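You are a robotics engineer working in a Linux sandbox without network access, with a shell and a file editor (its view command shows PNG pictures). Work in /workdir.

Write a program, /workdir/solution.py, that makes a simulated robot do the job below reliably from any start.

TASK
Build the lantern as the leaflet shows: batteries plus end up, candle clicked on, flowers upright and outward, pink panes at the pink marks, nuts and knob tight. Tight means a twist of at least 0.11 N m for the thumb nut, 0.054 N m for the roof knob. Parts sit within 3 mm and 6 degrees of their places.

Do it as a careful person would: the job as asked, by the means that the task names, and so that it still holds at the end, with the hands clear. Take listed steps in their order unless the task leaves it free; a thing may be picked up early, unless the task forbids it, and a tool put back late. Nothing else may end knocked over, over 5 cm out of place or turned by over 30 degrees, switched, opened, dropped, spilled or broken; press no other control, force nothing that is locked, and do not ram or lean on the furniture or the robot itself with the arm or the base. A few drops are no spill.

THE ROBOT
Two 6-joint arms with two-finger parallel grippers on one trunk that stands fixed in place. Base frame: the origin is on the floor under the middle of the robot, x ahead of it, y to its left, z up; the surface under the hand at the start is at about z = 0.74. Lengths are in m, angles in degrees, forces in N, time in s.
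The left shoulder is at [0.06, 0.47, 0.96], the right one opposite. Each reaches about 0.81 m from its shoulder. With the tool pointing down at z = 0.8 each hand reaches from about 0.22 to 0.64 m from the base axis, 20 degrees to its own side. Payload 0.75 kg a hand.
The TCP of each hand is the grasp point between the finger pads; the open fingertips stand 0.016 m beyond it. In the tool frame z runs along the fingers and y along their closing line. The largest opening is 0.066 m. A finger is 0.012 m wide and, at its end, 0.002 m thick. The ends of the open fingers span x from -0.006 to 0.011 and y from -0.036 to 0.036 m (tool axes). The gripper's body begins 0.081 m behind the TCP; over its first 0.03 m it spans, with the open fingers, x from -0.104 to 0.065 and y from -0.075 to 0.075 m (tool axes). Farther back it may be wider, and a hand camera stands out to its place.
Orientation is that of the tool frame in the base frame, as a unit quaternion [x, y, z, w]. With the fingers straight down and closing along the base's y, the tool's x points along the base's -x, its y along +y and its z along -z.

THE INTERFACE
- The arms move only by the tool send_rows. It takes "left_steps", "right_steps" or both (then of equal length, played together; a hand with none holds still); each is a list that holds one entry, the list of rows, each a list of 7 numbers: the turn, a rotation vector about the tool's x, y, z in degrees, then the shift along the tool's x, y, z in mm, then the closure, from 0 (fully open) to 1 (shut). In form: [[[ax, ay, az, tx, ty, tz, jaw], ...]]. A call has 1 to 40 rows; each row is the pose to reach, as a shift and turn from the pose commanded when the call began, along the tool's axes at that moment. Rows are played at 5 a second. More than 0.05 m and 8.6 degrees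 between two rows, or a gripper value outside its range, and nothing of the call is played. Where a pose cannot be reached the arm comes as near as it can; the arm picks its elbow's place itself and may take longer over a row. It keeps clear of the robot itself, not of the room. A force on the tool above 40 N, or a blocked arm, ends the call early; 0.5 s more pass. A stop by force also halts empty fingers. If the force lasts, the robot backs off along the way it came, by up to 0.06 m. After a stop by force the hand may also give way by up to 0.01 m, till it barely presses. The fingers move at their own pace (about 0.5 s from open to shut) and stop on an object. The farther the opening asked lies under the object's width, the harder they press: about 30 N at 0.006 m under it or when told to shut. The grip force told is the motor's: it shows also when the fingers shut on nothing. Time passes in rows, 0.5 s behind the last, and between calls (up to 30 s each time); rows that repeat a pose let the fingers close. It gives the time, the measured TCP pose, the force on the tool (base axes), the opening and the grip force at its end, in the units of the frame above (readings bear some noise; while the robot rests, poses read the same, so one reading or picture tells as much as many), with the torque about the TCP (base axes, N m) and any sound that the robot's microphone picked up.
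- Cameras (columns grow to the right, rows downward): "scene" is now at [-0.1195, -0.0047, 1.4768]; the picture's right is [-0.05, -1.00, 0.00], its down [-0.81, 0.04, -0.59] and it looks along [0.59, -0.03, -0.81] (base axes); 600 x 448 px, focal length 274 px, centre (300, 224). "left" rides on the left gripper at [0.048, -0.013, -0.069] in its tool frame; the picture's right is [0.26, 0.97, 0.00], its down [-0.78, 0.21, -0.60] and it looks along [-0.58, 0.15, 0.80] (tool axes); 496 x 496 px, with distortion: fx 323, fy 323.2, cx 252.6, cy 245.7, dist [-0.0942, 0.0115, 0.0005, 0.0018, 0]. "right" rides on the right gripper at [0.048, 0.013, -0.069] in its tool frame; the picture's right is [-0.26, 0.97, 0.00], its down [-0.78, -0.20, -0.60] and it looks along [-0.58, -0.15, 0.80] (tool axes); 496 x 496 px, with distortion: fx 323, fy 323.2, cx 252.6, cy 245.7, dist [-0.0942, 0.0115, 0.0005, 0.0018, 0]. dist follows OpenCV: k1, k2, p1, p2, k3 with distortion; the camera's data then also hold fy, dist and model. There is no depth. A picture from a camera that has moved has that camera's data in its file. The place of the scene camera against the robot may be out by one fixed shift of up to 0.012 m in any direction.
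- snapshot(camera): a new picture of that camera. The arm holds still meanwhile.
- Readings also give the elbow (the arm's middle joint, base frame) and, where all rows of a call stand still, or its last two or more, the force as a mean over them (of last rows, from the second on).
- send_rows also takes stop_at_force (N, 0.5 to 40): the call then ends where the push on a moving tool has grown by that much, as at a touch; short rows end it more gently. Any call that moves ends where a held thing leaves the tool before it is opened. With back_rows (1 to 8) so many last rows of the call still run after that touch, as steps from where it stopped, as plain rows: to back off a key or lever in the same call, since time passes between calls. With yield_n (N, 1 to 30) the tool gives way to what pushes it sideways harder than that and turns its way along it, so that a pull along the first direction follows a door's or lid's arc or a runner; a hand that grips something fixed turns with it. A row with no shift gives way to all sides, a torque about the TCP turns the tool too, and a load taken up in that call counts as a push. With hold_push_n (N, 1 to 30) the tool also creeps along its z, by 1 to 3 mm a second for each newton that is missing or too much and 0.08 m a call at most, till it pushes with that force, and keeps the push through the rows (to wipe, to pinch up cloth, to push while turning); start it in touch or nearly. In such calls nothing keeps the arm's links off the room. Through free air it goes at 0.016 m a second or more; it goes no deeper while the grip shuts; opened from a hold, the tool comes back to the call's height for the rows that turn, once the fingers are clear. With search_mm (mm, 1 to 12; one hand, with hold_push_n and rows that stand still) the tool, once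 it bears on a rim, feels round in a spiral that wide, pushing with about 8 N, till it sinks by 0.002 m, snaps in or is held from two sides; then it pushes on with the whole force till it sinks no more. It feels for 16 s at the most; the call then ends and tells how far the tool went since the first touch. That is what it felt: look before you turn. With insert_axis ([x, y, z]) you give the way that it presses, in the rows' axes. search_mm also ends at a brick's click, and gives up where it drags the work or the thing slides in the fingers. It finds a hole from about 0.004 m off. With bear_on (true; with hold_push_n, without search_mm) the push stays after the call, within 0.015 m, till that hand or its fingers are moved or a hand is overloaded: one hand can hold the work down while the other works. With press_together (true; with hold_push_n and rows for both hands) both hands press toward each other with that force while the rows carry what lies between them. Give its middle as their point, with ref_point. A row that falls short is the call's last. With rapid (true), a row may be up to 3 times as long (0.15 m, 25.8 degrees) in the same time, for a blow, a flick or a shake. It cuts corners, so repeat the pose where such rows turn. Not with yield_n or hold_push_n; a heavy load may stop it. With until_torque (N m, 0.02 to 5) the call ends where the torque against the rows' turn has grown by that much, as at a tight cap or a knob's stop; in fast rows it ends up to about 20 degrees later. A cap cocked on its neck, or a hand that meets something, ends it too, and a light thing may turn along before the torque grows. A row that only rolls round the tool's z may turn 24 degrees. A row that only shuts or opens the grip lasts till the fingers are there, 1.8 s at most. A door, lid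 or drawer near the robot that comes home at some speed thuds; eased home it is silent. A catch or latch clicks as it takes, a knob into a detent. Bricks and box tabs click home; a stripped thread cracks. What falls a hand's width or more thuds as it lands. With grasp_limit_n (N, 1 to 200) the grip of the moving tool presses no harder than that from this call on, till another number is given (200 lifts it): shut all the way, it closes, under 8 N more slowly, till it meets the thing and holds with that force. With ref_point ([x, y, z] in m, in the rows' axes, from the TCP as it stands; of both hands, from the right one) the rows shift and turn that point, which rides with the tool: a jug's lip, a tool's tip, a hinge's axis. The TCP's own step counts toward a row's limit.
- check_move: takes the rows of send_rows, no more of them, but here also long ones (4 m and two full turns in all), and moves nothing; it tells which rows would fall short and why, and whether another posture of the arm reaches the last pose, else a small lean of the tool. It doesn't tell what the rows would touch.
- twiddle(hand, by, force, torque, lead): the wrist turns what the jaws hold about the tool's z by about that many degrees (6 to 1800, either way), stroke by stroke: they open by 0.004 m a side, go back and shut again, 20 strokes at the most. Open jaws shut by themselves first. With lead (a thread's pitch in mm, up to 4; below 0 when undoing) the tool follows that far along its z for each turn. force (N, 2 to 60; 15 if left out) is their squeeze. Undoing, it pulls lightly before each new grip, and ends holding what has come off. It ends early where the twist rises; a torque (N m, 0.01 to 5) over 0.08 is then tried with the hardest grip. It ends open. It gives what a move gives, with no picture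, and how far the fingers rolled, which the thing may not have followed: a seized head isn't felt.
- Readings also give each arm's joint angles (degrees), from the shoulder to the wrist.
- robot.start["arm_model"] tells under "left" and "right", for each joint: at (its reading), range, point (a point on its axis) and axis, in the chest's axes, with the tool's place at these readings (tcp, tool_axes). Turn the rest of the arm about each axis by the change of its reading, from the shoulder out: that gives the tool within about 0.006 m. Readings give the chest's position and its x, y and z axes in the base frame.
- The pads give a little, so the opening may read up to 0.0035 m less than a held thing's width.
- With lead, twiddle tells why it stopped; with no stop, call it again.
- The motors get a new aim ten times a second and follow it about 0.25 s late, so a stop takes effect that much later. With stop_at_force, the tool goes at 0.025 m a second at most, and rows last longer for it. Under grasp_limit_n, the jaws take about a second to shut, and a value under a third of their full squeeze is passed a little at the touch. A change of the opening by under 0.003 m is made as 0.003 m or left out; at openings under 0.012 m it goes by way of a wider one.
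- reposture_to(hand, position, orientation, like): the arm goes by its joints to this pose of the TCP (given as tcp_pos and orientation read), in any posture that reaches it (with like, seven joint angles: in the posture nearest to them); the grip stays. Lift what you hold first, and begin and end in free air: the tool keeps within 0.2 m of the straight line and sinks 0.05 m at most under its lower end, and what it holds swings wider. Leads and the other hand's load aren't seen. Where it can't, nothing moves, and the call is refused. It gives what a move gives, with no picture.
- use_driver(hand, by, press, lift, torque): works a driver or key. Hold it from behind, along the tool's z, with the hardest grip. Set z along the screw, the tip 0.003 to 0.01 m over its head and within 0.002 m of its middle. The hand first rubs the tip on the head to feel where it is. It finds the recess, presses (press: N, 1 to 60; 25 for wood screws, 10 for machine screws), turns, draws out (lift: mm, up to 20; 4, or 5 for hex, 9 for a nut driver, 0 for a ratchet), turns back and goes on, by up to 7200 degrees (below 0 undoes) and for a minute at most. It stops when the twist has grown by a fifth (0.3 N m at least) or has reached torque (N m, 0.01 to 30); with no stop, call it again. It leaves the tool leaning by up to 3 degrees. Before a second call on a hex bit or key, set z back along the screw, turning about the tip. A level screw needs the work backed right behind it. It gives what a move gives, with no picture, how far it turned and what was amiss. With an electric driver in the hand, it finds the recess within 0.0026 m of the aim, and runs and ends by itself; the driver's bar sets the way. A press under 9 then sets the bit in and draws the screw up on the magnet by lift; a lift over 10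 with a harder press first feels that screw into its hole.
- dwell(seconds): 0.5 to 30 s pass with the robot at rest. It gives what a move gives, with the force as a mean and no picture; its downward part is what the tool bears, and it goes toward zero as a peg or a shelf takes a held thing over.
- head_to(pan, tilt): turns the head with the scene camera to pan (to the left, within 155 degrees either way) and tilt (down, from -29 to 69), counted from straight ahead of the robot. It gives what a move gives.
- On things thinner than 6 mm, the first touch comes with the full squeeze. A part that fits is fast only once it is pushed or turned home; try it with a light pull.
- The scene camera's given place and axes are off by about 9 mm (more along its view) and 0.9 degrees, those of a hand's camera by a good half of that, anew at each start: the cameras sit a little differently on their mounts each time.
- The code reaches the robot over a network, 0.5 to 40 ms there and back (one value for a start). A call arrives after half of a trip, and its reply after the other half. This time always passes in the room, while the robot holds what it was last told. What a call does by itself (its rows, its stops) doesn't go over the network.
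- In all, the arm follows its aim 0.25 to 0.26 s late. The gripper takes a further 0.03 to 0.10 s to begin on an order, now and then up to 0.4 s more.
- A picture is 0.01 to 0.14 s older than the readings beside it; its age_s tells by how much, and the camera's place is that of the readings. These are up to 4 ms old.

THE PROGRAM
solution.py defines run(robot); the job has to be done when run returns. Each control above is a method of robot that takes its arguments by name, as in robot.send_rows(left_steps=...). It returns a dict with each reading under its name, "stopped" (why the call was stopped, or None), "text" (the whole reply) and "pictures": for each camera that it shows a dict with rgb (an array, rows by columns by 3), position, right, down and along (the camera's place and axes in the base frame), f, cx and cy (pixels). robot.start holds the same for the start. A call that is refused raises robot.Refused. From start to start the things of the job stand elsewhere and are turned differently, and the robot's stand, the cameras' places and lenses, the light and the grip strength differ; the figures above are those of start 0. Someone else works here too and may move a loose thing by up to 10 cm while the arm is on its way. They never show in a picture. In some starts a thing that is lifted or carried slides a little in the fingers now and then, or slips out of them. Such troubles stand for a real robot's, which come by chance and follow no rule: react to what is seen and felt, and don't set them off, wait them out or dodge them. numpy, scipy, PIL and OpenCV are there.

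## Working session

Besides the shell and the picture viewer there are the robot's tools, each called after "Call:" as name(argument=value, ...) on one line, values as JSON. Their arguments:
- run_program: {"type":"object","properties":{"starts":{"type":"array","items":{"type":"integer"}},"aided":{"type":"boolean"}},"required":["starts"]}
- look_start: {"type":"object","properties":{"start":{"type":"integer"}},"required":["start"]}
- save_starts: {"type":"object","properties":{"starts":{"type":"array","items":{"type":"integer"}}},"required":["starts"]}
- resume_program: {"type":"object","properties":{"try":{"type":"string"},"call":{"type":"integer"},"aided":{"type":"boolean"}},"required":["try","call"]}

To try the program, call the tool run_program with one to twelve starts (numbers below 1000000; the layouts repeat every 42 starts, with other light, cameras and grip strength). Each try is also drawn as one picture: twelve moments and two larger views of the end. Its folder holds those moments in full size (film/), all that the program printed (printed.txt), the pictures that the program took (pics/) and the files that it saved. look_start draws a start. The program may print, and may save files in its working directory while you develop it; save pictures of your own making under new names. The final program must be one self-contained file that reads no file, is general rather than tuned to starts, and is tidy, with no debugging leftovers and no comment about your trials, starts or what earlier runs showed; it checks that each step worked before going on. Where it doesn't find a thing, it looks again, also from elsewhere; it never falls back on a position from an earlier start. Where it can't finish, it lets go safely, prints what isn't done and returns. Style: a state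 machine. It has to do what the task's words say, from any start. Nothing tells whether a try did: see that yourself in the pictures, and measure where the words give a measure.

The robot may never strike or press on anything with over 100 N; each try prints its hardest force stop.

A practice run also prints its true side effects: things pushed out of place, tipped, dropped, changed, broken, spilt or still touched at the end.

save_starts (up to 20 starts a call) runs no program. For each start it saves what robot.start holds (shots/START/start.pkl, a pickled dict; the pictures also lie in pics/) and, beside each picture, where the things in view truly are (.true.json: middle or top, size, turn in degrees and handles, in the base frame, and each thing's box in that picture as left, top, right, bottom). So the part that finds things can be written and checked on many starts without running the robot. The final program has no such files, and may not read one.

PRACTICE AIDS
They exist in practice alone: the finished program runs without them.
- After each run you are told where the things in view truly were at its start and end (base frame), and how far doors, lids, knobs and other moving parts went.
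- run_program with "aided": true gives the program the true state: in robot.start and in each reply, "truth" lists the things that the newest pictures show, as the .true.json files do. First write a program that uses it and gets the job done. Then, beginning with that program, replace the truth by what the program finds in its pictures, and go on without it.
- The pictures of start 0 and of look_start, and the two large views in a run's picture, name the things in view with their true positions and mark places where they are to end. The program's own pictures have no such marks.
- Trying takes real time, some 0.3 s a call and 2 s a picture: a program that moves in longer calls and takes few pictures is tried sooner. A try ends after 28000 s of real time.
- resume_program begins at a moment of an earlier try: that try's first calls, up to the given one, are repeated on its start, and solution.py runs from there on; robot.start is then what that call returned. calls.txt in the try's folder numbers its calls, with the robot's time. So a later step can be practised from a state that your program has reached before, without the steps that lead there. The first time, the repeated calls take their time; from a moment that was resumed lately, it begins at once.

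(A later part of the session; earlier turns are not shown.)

View /workdir/v/a.png

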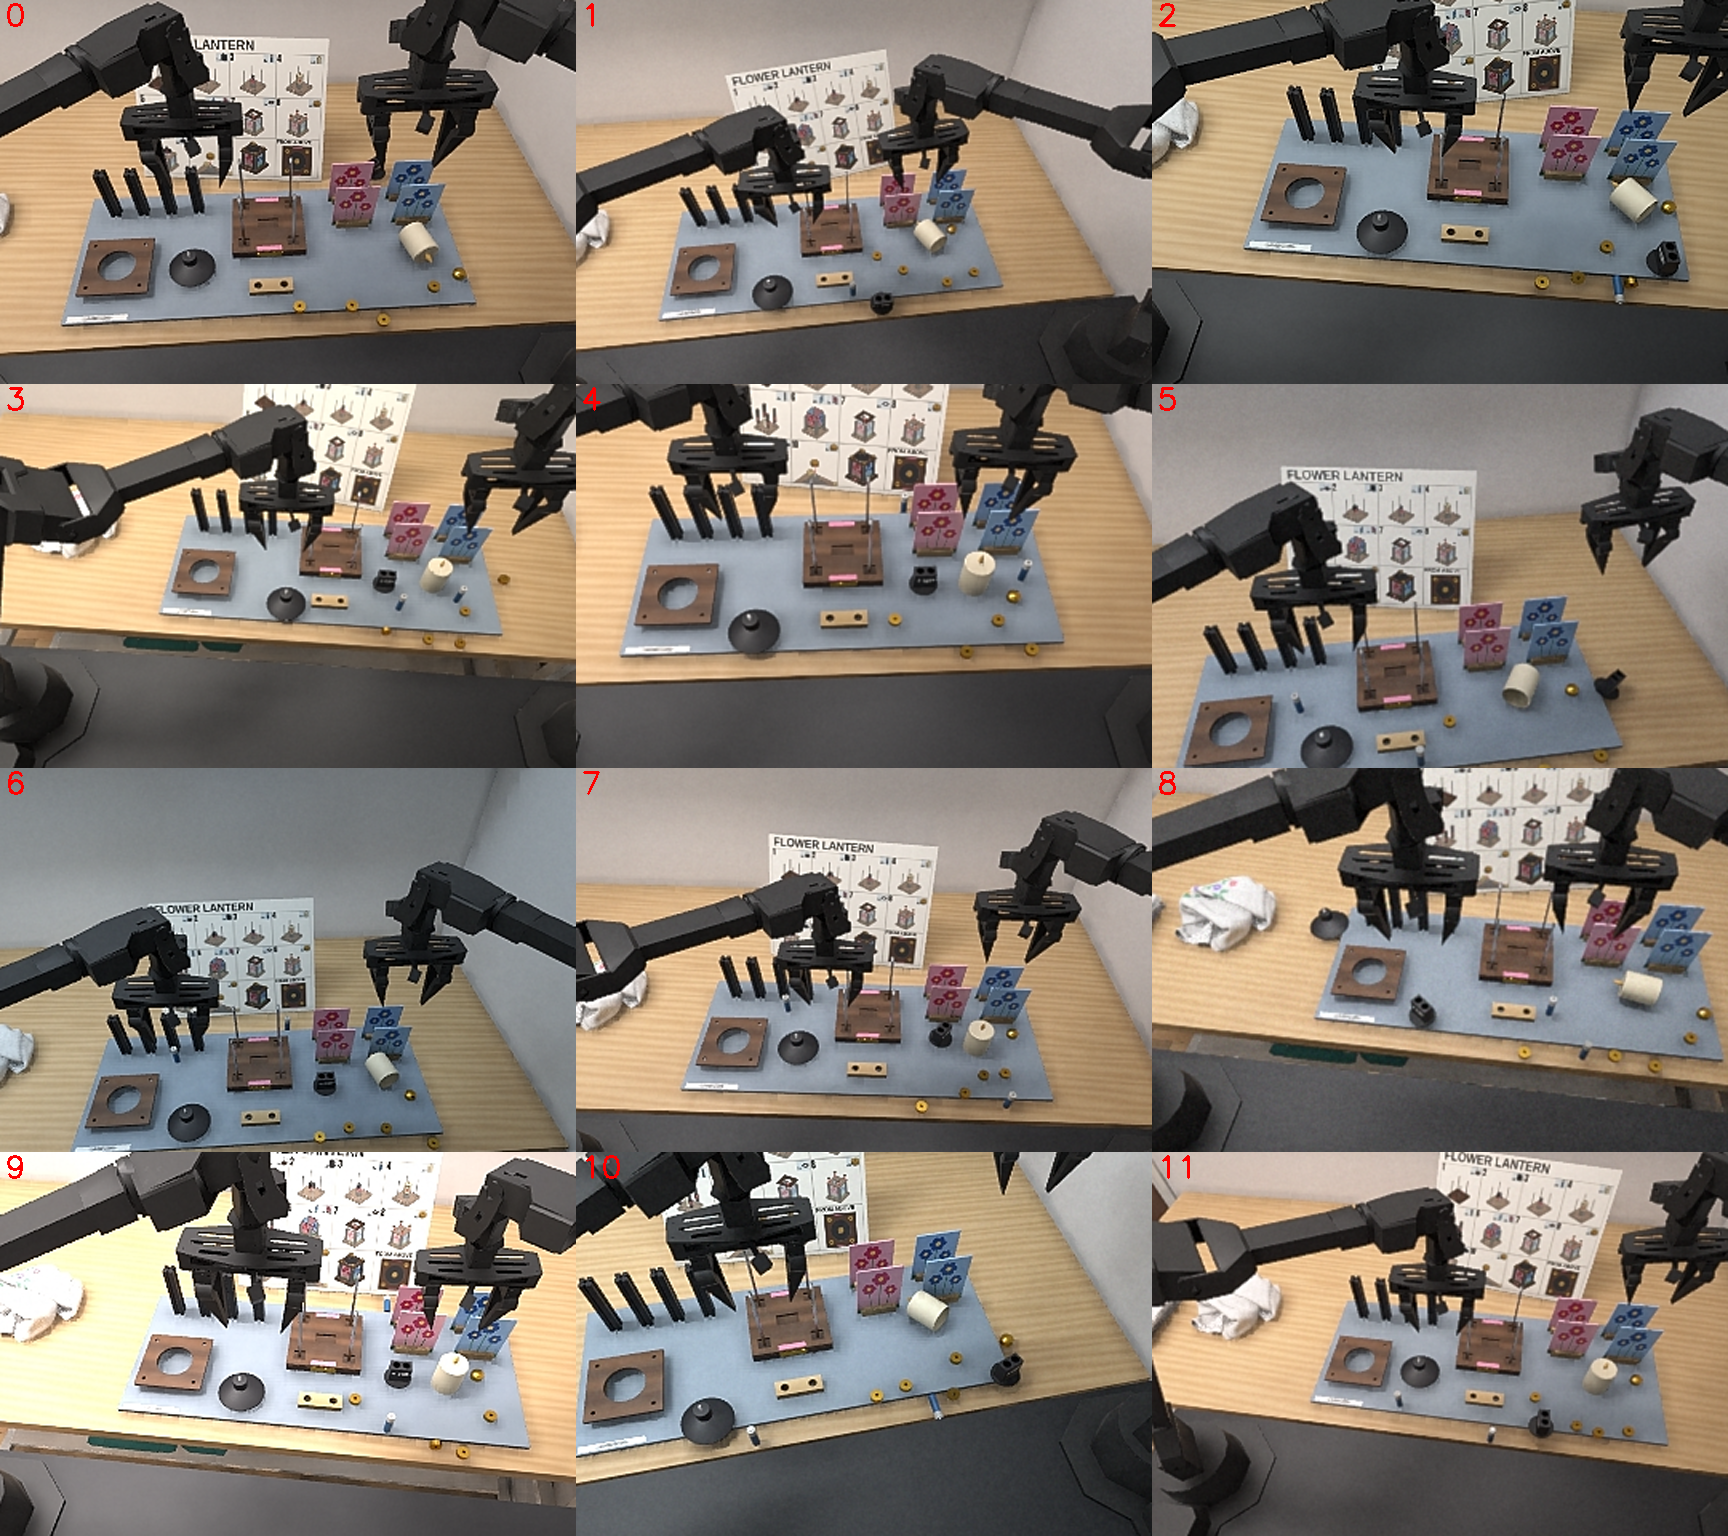

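Call:
look_start(start=4)

```text
t: 0.0
left_tcp_pos: [0.3921, 0.1405, 0.9686]
left_orientation: [0.002, 1.0, 0.006, -0.006]
left_ft_force: [-0.7, 0.0, -0.6]
left_wrist_torque: [0.0, 0.01, 0.0]
left_finger_gap: 0.066
left_grasp_force: 0.0
left_joint angles: [44.8, 23.5, 0.0, 74.7, 0.0, 82.8, 44.5]
left_elbow: [0.184, 0.3471, 1.2109]
right_tcp_pos: [0.3583, -0.2143, 0.9948]
right_orientation: [-0.002, 1.0, -0.006, -0.005]
right_ft_force: [-0.3, 0.0, -0.1]
right_wrist_torque: [0.05, 0.01, 0.0]
right_finger_gap: 0.066
right_grasp_force: 0.1
right_joint angles: [40.7, 8.1, 0.0, 92.3, -0.2, 80.6, 40.5]
right_elbow: [0.1369, -0.4041, 1.249]
chest position: [0.0, -0.0, 0.9599]
chest axes: [[1.0, 0.0, 0.0], [0.0, 1.0, 0.0], [0.0, 0.0, 1.0]]
head pan, tilt: [-1.5, 60.4]
pictures: runs/003_start4/pics/000_scene.png, runs/003_start4/pics/000_right.png, runs/003_start4/pics/000_left.png
```

Call:
save_starts(starts=[40,41,42,43,44,45,46,47])

```text
shots/40: start.pkl, pics/000_scene.true.json, pics/000_right.true.json, pics/000_left.true.json
shots/41: start.pkl, pics/000_scene.true.json, pics/000_right.true.json, pics/000_left.true.json
shots/42: start.pkl, pics/000_scene.true.json, pics/000_right.true.json, pics/000_left.true.json
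shots/43: start.pkl, pics/000_scene.true.json, pics/000_right.true.json, pics/000_left.true.json
shots/44: start.pkl, pics/000_scene.true.json, pics/000_right.true.json, pics/000_left.true.json
shots/45: start.pkl, pics/000_scene.true.json, pics/000_right.true.json, pics/000_left.true.json
shots/46: start.pkl, pics/000_scene.true.json, pics/000_right.true.json, pics/000_left.true.json
shots/47: start.pkl, pics/000_scene.true.json, pics/000_right.true.json, pics/000_left.true.json
```

View /workdir/runs/003_start4/pics/000_scene.png

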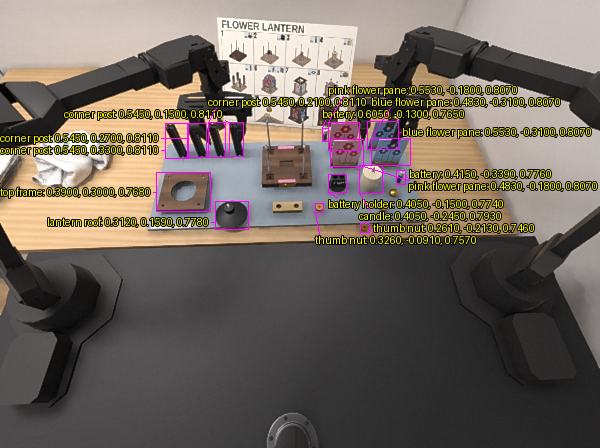

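View /workdir/runs/003_start4/pics/000_left.png

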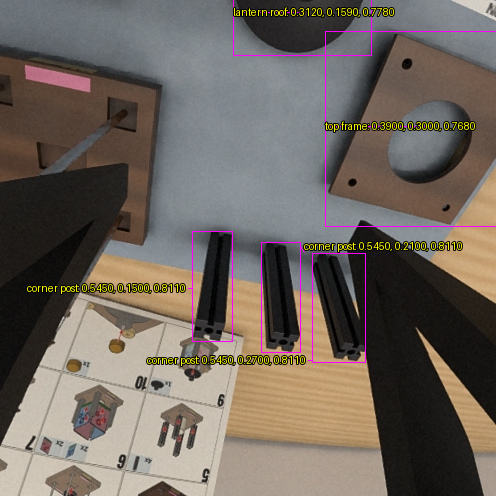

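View /workdir/runs/003_start4/pics/000_right.png

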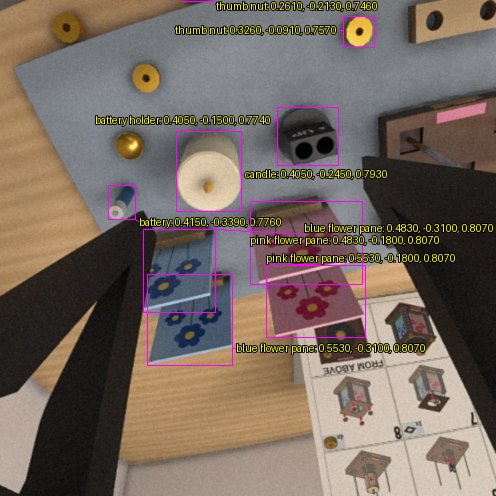

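```bash
cd /workdir; cat > solution.py <<'EOF'
import numpy as np, pickle, os, time
from scipy.spatial.transform import Rotation as Rot

def down(yaw=0.0, pitch=0.0):
    R0 = np.diag([-1.0, 1.0, -1.0])
    return Rot.from_euler('z', yaw, degrees=True).as_matrix() @ Rot.from_euler('y', -pitch, degrees=True).as_matrix() @ R0

class Arm:
    def __init__(s, robot, name):
        s.robot, s.name = robot, name
        s.p = np.array(robot.start[name + '_tcp_pos'], float)
        s.R = Rot.from_quat(robot.start[name + '_orientation']).as_matrix()
        s.jaw = 0.0
    def go(s, p, R, jaw=None, v=0.03, **kw):
        jaw = s.jaw if jaw is None else jaw
        d = s.R.T @ (np.array(p) - s.p)
        w = Rot.from_matrix(s.R.T @ R).as_rotvec(degrees=True)
        n = int(max(1, np.ceil(np.linalg.norm(d) / v), np.ceil(np.linalg.norm(w) / 8)))
        rows = [[*(w * k / n), *(d * 1000 * k / n), jaw] for k in range(1, n + 1)]
        rows = [[float(x) for x in r] for r in rows + rows[-1:] * 2]
        t = time.time()
        r = s.robot.send_rows(**{s.name + '_steps': [rows]}, **kw)
        s.p, s.R, s.jaw = np.array(p, float), R, jaw
        pm = np.array(r[s.name + '_tcp_pos']); Rm = Rot.from_quat(r[s.name + '_orientation']).as_matrix()
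        print(s.name, 'cmd', np.round(p, 4), 'err mm', np.round((pm - s.p) * 1000, 1), 'rot', np.round(Rot.from_matrix(Rm @ R.T).as_rotvec(degrees=True), 2), r['stopped'], list(r['pictures']), round(time.time() - t, 2))
        return r

def run(robot):
    print(os.getcwd(), os.listdir('.'), os.path.exists('/workdir/shots'), dir(robot))
    L, Rr = Arm(robot, 'left'), Arm(robot, 'right')
    r = Rr.go([0.33, -0.30, 1.05], down())
    print(r['text']); print(r.keys())
    r = L.go([0.40, 0.05, 1.06], down(0, 30))
    r = robot.snapshot(camera='left')
    print(r['text']); print(r.keys())
    L.go([0.50, 0.02, 1.03], down(0, 70)); robot.snapshot(camera='left')
    for y in (0.10, 0.0, -0.08):
        for z in (1.00, 0.93):
            L.go([0.62, y, z + 0.04], down(0, 80)); robot.snapshot(camera='left')
    L.go([0.45, 0.1, 1.05], down(0, 30))
    L.go([0.33, 0.3, 1.05], down(0, 0))
    robot.snapshot(camera='scene')
EOF
```

```text
(no output)
```

Call:
run_program(starts=[4], aided=true)

```text
start 4: the program ran to its end; ended at 20 s after 20 calls; force stops 0; side effects: none; picture: runs/005_start4/film.png
truly, at the start (base frame, m): battery holder middle [0.405, -0.15, 0.774], turned -90.0 degrees; battery middle [0.605, -0.13, 0.765], turned 124.0 degrees; battery middle [0.415, -0.339, 0.776], turned -174.0 degrees; corner post middle [0.545, 0.15, 0.811], turned -90.0 degrees; corner post middle [0.545, 0.21, 0.811], turned -90.0 degrees; corner post middle [0.545, 0.27, 0.811], turned -90.0 degrees; corner post middle [0.545, 0.33, 0.811], turned -90.0 degrees; pink flower pane middle [0.553, -0.18, 0.807], turned -90.0 degrees; blue flower pane middle [0.553, -0.31, 0.807], turned -90.0 degrees; pink flower pane middle [0.483, -0.18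, 0.807], turned -90.0 degrees; blue flower pane middle [0.483, -0.31, 0.807], turned -90.0 degrees; top frame middle [0.39, 0.3, 0.768], turned -90.0 degrees; lantern roof middle [0.312, 0.159, 0.778], turned -95.0 degrees; candle middle [0.405, -0.245, 0.793], turned 90.0 degrees; thumb nut middle [0.326, -0.091, 0.757], turned -140.0 degrees; thumb nut middle [0.261, -0.213, 0.746], turned 106.0 degrees
truly, at the end (base frame, m): battery holder middle [0.405, -0.15, 0.774], turned -90.0 degrees; battery middle [0.605, -0.13, 0.765], turned 124.0 degrees; battery middle [0.415, -0.339, 0.776], turned -174.0 degrees; corner post middle [0.545, 0.15, 0.811], turned -90.0 degrees; corner post middle [0.545, 0.21, 0.811], turned -90.0 degrees; corner post middle [0.545, 0.27, 0.811], turned -90.0 degrees; corner post middle [0.545, 0.33, 0.811], turned -90.0 degrees; pink flower pane middle [0.553, -0.18, 0.807], turned -90.0 degrees; blue flower pane middle [0.553, -0.31, 0.807], turned -90.0 degrees; pink flower pane middle [0.483, -0.18, 0.807], turned -90.0 degrees; blue flower pane middle [0.483, -0.31, 0.807], turned -90.0 degrees; top frame middle [0.39, 0.3, 0.768], turned -90.0 degrees; lantern roof middle [0.312, 0.159, 0.778], turned -95.0 degrees; candle middle [0.405, -0.245, 0.793], turned 90.0 degrees; thumb nut middle [0.326, -0.091, 0.757], turned -140.0 degrees; thumb nut middle [0.261, -0.213, 0.746], turned 106.0 degrees
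ttributes__', '__str__', '__subclasshook__', '__weakref__', '_answer', '_n', 'start']
right cmd [ 0.33 -0.3   1.05] err mm [ 2.   0.3 -1.5] rot [ 0.    0.11 -0.11] None [] 0.85
t: 1.8
left_tcp_pos: [0.3923, 0.1403, 0.9685]
left_orientation: [0.002, 1.0, 0.006, -0.005]
left_ft_force: [2.4, -2.2, 1.2]
left_mean force: [2.57, -2.1, 0.85]
left_wrist_torque: [0.09, 0.12, 0.01]
left_finger_gap: 0.066
left_grasp_force: 0.0
left_joint angles: [44.8, 23.5, 0.0, 74.7, 0.0, 82.7, 44.5]
left_elbow: [0.184, 0.3471, 1.2109]
right_tcp_pos: [0.332, -0.2997, 1.0485]
right_orientation: [0.001, 1.0, 0.0, -0.001]
right_ft_force: [5.2, 3.0, 1.6]
right_mean force: [4.79, 3.34, 1.58]
right_wrist_torque: [0.0, -0.12, 0.0]
right_finger_gap: 0.066
right_grasp_force: 0.0
right_joint angles: [32.0, -7.1, 0.0, 100.4, 0.1, 86.9, 32.0]
right_elbow: [0.0791, -0.4582, 1.265]
right joints allow a turn about the tool's z of: [140.0, -200.0]
chest position: [0.0, -0.0, 0.9599]
chest axes: [[1.0, 0.0, 0.0], [0.0, 1.0, 0.0], [0.0, 0.0, 1.0]]
head pan, tilt: [-1.5, 60.4]
dict_keys(['stopped', 'text', 't', 'left_tcp_pos', 'left_orientation', 'left_ft_force', 'left_mean force', 'left_wrist_torque', 'left_finger_gap', 'left_grasp_force', 'left_joint angles', 'left_elbow', 'right_tcp_pos', 'right_orientation', 'right_ft_force', 'right_mean force', 'right_wrist_torque', 'right_finger_gap', 'right_grasp_force', 'right_joint angles', 'right_elbow', "right joints allow a turn about the tool's z of", 'chest position', 'chest axes', 'head pan, tilt', 'truth', 'pictures'])
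left cmd [0.4  0.05 1.06] err mm [-2.2  0.9 -0.1] rot [ 0.2  0.2 -0.3] None [] 0.94
taken
dict_keys(['stopped', 'text', 'taken', 'truth', 'pictures'])
left cmd [0.5  0.02 1.03] err mm [-0.5  0.1  5.4] rot [-0.38 -0.21  0.15] None [] 1.05
left cmd [0.62 0.1  1.04] err mm [-0.1  2.8  1.8] rot [-0.13 -0.02  0.34] None [] 1.0
left cmd [0.62 0.1  0.97] err mm [ 2.2 -0.9  6. ] rot [-0.59 -0.02 -0.19] None [] 0.78
left cmd [0.62 0.   1.04] err mm [-0.1 -0.4  0.6] rot [ 0.07  0.23 -0.09] None [] 0.97
left cmd [0.62 0.   0.97] err mm [  0.1  -0.3 -11.6] rot [0.84 0.87 0.25] None [] 0.78
left cmd [ 0.62 -0.08  1.04] err mm [ -1.1  68.2 -59.1] rot [ 0.31  0.14 -0.19] None [] 0.39
left cmd [ 0.62 -0.08  0.97] err mm [ -2.   69.  -37.2] rot [ 0.06  0.14 -0.25] None [] 0.63
left cmd [0.45 0.1  1.05] err mm [ -1.   68.8 -41.9] rot [ 0.23  0.2  -0.41] None [] 1.38
left cmd [0.33 0.3  1.05] err mm [  2.7  69.8 -38.4] rot [-0.23 -0.34 -0.46] None [] 1.3
```

```bash
cd /workdir; ls -R runs/005_start4; cat runs/005_start4/calls.txt | cut -c1-300; head -c 1500 runs/005_start4/printed.txt
```

```text
runs/005_start4:
calls.txt
film
film.png
pics
printed.txt
solution.py

runs/005_start4/film:
00_0s.png
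01_0s.png
02_6s.png
03_6s.png
04_11s.png
05_11s.png
06_18s.png
07_18s.png
08_20s.png
09_20s.png
10_20s.png
11_20s.png

runs/005_start4/pics:
000_left.json
000_left.png
000_right.json
000_right.png
000_scene.json
000_scene.png
003_left.json
003_left.png
006_left.json
006_left.png
008_left.json
008_left.png
010_left.json
010_left.png
013_left.json
013_left.png
015_left.json
015_left.png
017_left.json
017_left.png
019_left.json
019_left.png
023_scene.json
023_scene.png
1 1.8 s send_rows
2 3.7 s send_rows
3 3.7 s snapshot
4 5.8 s send_rows
5 5.9 s snapshot
6 7.8 s send_rows
7 7.8 s snapshot
8 9.4 s send_rows
9 9.4 s snapshot
10 11.5 s send_rows
11 11.5 s snapshot
12 13.0 s send_rows
13 13.0 s snapshot
14 13.8 s send_rows
15 13.8 s snapshot
16 14.9 s send_rows
17 14.9 s snapshot
18 17.7 s send_rows
19 20.2 s send_rows
20 20.2 s snapshot
/workdir/runs/005_start4 ['.link', 'solution.py', 'printed.txt', 'pics'] True ['Refused', '__class__', '__delattr__', '__dict__', '__dir__', '__doc__', '__eq__', '__firstlineno__', '__format__', '__ge__', '__getattr__', '__getattribute__', '__getstate__', '__gt__', '__hash__', '__init__', '__init_subclass__', '__le__', '__lt__', '__module__', '__ne__', '__new__', '__reduce__', '__reduce_ex__', '__repr__', '__setattr__', '__sizeof__', '__static_attributes__', '__str__', '__subclasshook__', '__weakref__', '_answer', '_n', 'start']
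right cmd [ 0.33 -0.3   1.05] err mm [ 2.   0.3 -1.5] rot [ 0.    0.11 -0.11] None [] 0.85
t: 1.8
left_tcp_pos: [0.3923, 0.1403, 0.9685]
left_orientation: [0.002, 1.0, 0.006, -0.005]
left_ft_force: [2.4, -2.2, 1.2]
left_mean force: [2.57, -2.1, 0.85]
left_wrist_torque: [0.09, 0.12, 0.01]
left_finger_gap: 0.066
left_grasp_force: 0.0
left_joint angles: [44.8, 23.5, 0.0, 74.7, 0.0, 82.7, 44.5]
left_elbow: [0.184, 0.3471, 1.2109]
right_tcp_pos: [0.332, -0.2997, 1.0485]
right_orientation: [0.001, 1.0, 0.0, -0.001]
right_ft_force: [5.2, 3.0, 1.6]
right_mean force: [4.79, 3.34, 1.58]
right_wrist_torque: [0.0, -0.12, 0.0]
right_finger_gap: 0.066
right_grasp_force: 0.0
right_joint angles: [32.0, -7.1, 0.0, 100.4, 0.1, 86.9, 32.0]
right_elbow: [0.0791, -0.4582, 1.265]
right joints allow a turn about the tool's z of: [140.0, -200.0]
chest position: [0.0, -0.0, 0.9599]
chest axes: [[1.0, 0.0, 0.0], [0.0, 1.0, 0.0], [0.0, 0.0, 1.0]]
head pan, tilt: [-1.5, 60.4]
di
```

View /workdir/runs/005_start4/film.png

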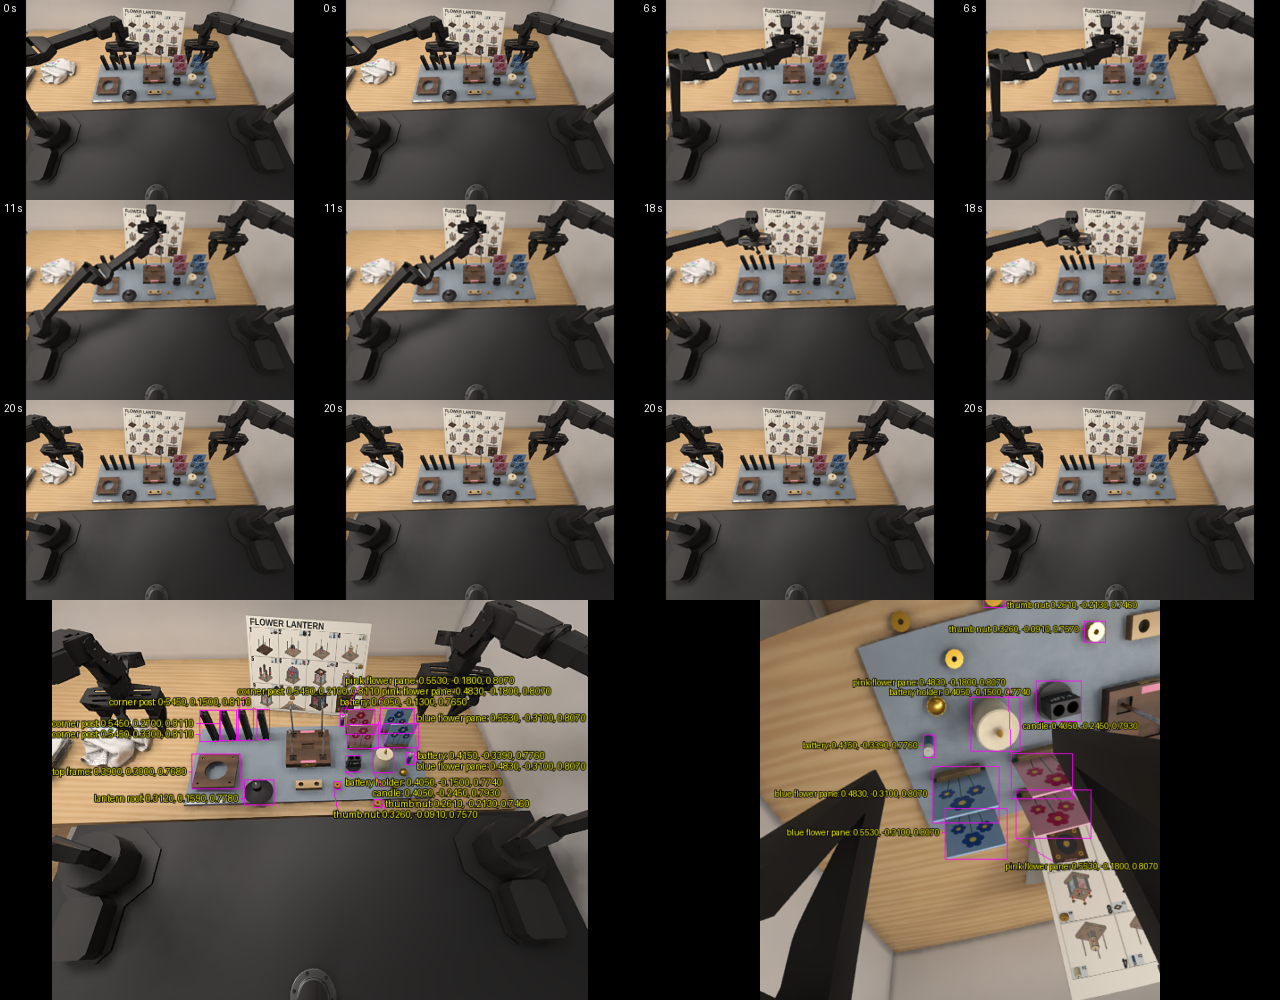

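```bash
cd /workdir; python3 -c "
import cv2,numpy as np
ims=[cv2.imread(f'runs/005_start4/pics/{n:03d}_left.png')[::-1,::-1] for n in (3,6,8,10,13,15)]
cv2.imwrite('v/a.png',np.vstack([np.hstack(ims[i*3:i*3+3]) for i in range(2)]))
"
```

```text
(no output)
```

View /workdir/v/a.png

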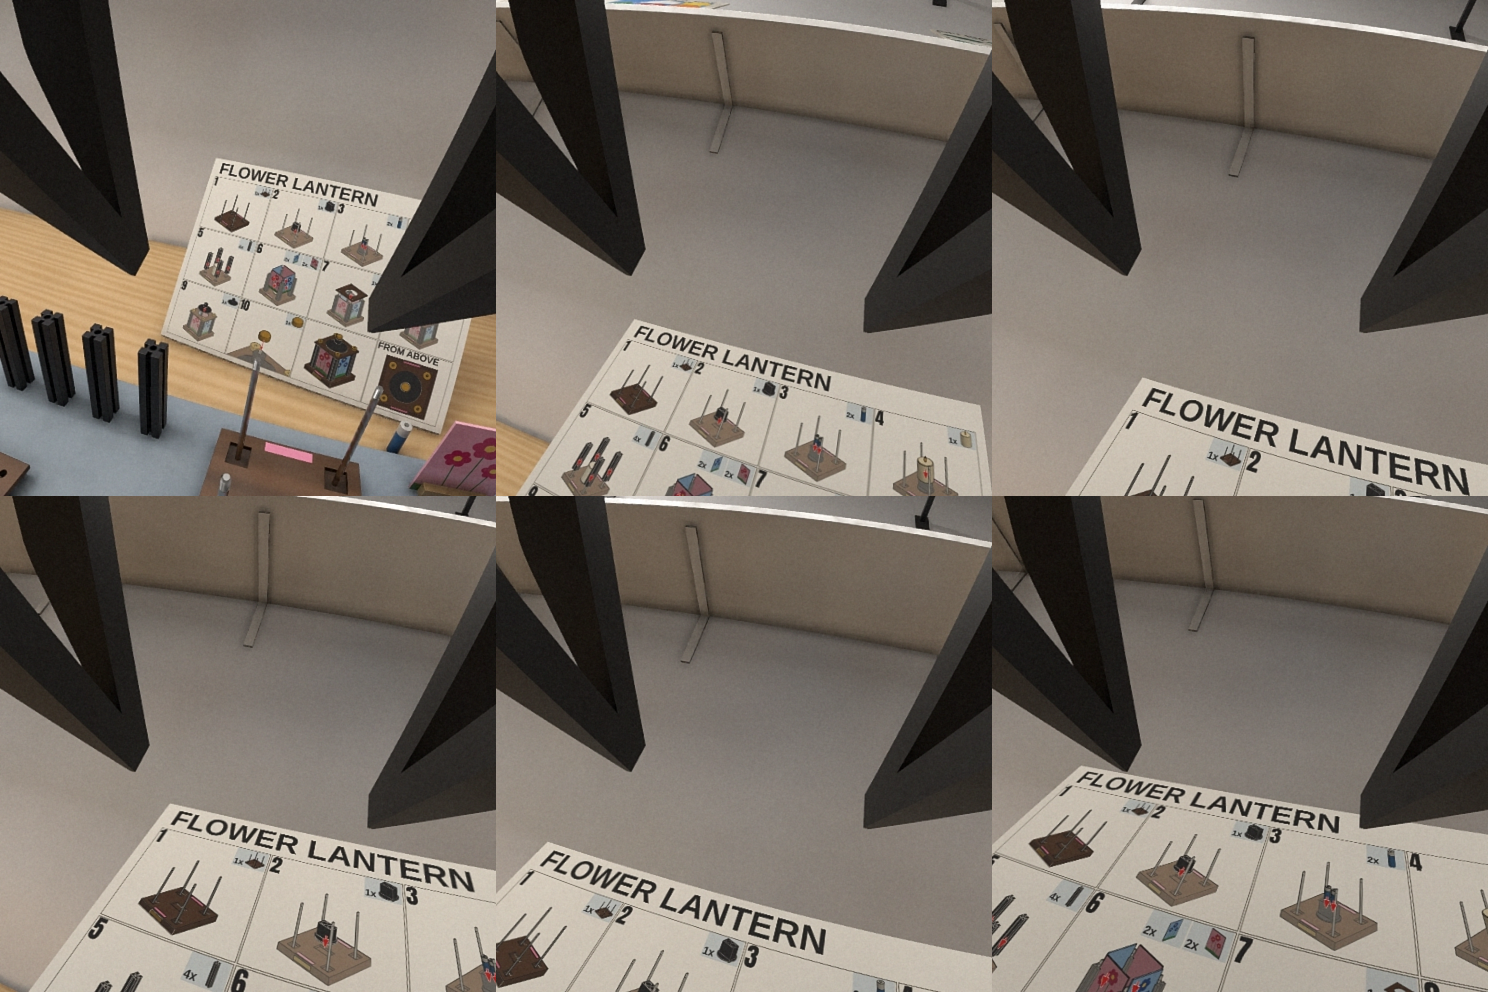

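```bash
cd /workdir; python3 - <<'EOF'
import pickle,numpy as np
np.set_printoptions(precision=4,suppress=True,linewidth=200)
from scipy.spatial.transform import Rotation as Rot
def fk(m,q):
    T=np.eye(4)
    out=[]
    for i in range(7):
        if i==2: continue
        a=np.array(m['axis'][i]);p=np.array(m['point'][i])
        pa=T[:3,:3]@p+T[:3,3]; aa=T[:3,:3]@a
        out.append((pa,aa))
        R=Rot.from_rotvec(a/np.linalg.norm(a)*np.radians(q[i]-m['at'][i])).as_matrix()
        A=np.eye(4);A[:3,:3]=R;A[:3,3]=p-R@p
        T=T@A
    E=np.eye(4);E[:3,:3]=np.array(m['tool_axes']).T;E[:3,3]=m['tcp']
    return T@E,out
for s in (0,1,4,8):
    d=pickle.load(open(f'shots/{s}/start.pkl','rb'))
    print(s,d['chest position'],d['chest axes'],d['head pan, tilt'])
    for h in('left','right'):
        m=d['arm_model'][h]
        T,o=fk(m,[0,0,0,90,0,0,0])
        if s<2:
            print(h,T)
            for p,a in o: print(p,a)
        else: print(h,T[:3,3])
    for c in ('scene','left','right'):
        p=d['pictures'][c]; print(c,p['position'],p['f'],p.get('fy'),p['cx'],p['cy'],p.get('dist'),p['rgb'].shape)
        if c!='scene':
            R=Rot.from_quat(d[c+'_orientation']).as_matrix()
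            print('   ',R.T@(p['position']-np.array(d[c+'_tcp_pos'])),R.T@p['right'],R.T@p['down'],R.T@p['along'])
EOF
```

```text
0 [0.0001, -0.0001, 0.96] [[1.0, 0.0, 0.0], [0.0, 1.0, 0.0], [0.0, 0.0, 1.0]] [-3.1, 54.0]
left [[ 0.0008  0.      1.      0.6194]
 [-0.0007  1.     -0.0001  0.4699]
 [-1.     -0.0008  0.0007  0.3001]
 [ 0.      0.      0.      1.    ]]
[ 0.06    0.47   -0.0481] [ 0.  0. -1.]
[0.06 0.47 0.  ] [-0.  1.  0.]
[0.1195 0.4699 0.3   ] [-0.  1.  0.]
[0.3196 0.47   0.3   ] [-1.0001 -0.     -0.    ]
[0.4196 0.47   0.3   ] [0.     1.     0.0001]
[0.5244 0.4699 0.3   ] [-1.      0.0001  0.0001]
right [[ 0.0009 -0.0001  1.      0.6193]
 [ 0.0006  1.      0.     -0.4701]
 [-1.      0.0006  0.0009  0.3001]
 [ 0.      0.      0.      1.    ]]
[ 0.06  -0.47  -0.048] [0. 0. 1.]
[ 0.06 -0.47 -0.  ] [-0.  1.  0.]
[ 0.1196 -0.47    0.3   ] [-0.  1. -0.]
[ 0.3195 -0.47    0.3   ] [ 1.     -0.      0.0001]
[ 0.4195 -0.47    0.3   ] [ 0.      1.     -0.0001]
[ 0.5242 -0.47    0.3   ] [1.     0.     0.0001]
scene [-0.1195 -0.0047  1.4768] 273.9 None 300.0 224.0 None (448, 600, 3)
left [0.2937 0.0795 1.1058] 323.0 323.2 252.6 245.7 [-0.0942  0.0115  0.0005  0.0018  0.    ] (496, 496, 3)
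    [ 0.0467 -0.013  -0.0694] [ 0.2544  0.9671 -0.002 ] [-0.7764  0.203  -0.5966] [-0.5766  0.1532  0.8025]
right [ 0.2554 -0.1699  1.165 ] 323.0 323.2 252.6 245.7 [-0.0942  0.0115  0.0005  0.0018  0.    ] (496, 496, 3)
    [ 0.0476  0.0127 -0.0683] [-0.2561  0.9667 -0.0005] [-0.7756 -0.2058 -0.5966] [-0.5768 -0.1523  0.8026]
1 [-0.0001, 0.0, 0.9599] [[1.0, 0.0, 0.0], [0.0, 1.0, 0.0], [0.0, 0.0, 1.0]] [-6.3, 55.1]
left [[ 0.0008  0.0001  1.      0.6193]
 [-0.0008  1.     -0.0001  0.47  ]
 [-1.     -0.0009  0.0008  0.3001]
 [ 0.      0.      0.      1.    ]]
[ 0.06    0.47   -0.0481] [ 0.  0. -1.]
[ 0.06  0.47 -0.  ] [0. 1. 0.]
[0.1196 0.47   0.3   ] [0. 1. 0.]
[0.3195 0.47   0.3   ] [-1.  0.  0.]
[0.4195 0.47   0.3   ] [ 0.0001  1.     -0.    ]
[0.5242 0.47   0.3   ] [-1.      0.0001  0.    ]
right [[ 0.0006  0.0001  1.      0.6193]
 [ 0.0007  1.     -0.0001 -0.47  ]
 [-1.      0.0007  0.0005  0.2999]
 [ 0.      0.      0.      1.    ]]
[ 0.06  -0.47  -0.048] [0. 0. 1.]
[ 0.06 -0.47  0.  ] [0.0001 1.     0.    ]
[ 0.1196 -0.47    0.3   ] [0.0001 1.     0.    ]
[ 0.3196 -0.47    0.3   ] [ 1.     -0.0001 -0.0001]
[ 0.4196 -0.47    0.2999] [ 0.0001  1.     -0.0001]
[ 0.5243 -0.47    0.2999] [ 1.     -0.0001 -0.0002]
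scene [-0.1213 -0.0095  1.4752] 230.3 None 300.0 224.0 None (448, 600, 3)
left [0.2978 0.0594 1.0383] 323.0 323.2 252.6 245.7 [-0.0942  0.0115  0.0005  0.0018  0.    ] (496, 496, 3)
    [ 0.0478 -0.0114 -0.0692] [ 0.2564  0.9666 -0.0001] [-0.7758  0.2056 -0.5964] [-0.5765  0.153   0.8027]
right [ 0.3301 -0.1628  1.0753] 323.0 323.2 252.6 245.7 [-0.0942  0.0115  0.0005  0.0018  0.    ] (496, 496, 3)
    [ 0.0481  0.0131 -0.0687] [-0.2567  0.9666  0.0012] [-0.775  -0.2051 -0.5976] [-0.5773 -0.1543  0.8018]
4 [0.0, -0.0, 0.9599] [[1.0, 0.0, 0.0], [0.0, 1.0, 0.0], [0.0, 0.0, 1.0]] [-1.5, 60.4]
left [0.6193 0.47   0.3001]
right [ 0.6194 -0.4699  0.3001]
scene [-0.1286 -0.002   1.4675] 294.6 None 300.0 224.0 None (448, 600, 3)
left [0.346  0.1269 1.0382] 323.0 323.2 252.6 245.7 [-0.0942  0.0115  0.0005  0.0018  0.    ] (496, 496, 3)
    [ 0.0469 -0.013  -0.0692] [0.2554 0.9669 0.0007] [-0.7761  0.2054 -0.5964] [-0.5766  0.1518  0.8027]
right [ 0.3114 -0.2012  1.0637] 323.0 323.2 252.6 245.7 [-0.0942  0.0115  0.0005  0.0018  0.    ] (496, 496, 3)
    [ 0.0475  0.0125 -0.0686] [-0.2573  0.9663  0.002 ] [-0.7757 -0.2052 -0.5968] [-0.5763 -0.1551  0.8023]
8 [0.0001, -0.0, 0.96] [[1.0, 0.0004, 0.0], [-0.0004, 1.0, 0.0], [0.0, 0.0, 1.0]] [7.1, 58.0]
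left [0.6192 0.4701 0.3002]
right [ 0.6192 -0.4701  0.3001]
scene [-0.1257  0.0101  1.4709] 278.3 None 300.0 224.0 None (448, 600, 3)
left [0.2175 0.0993 1.1434] 323.0 323.2 252.6 245.7 [-0.0942  0.0115  0.0005  0.0018  0.    ] (496, 496, 3)
    [ 0.0495 -0.0127 -0.0684] [ 0.2571  0.9664 -0.0019] [-0.7751  0.2051 -0.5975] [-0.577   0.1551  0.8018]
right [ 0.2857 -0.103   1.1116] 323.0 323.2 252.6 245.7 [-0.0942  0.0115  0.0005  0.0018  0.    ] (496, 496, 3)
    [ 0.0477  0.0131 -0.0683] [-0.2553  0.9669 -0.001 ] [-0.7766 -0.2058 -0.5953] [-0.5758 -0.1512  0.8036]
```

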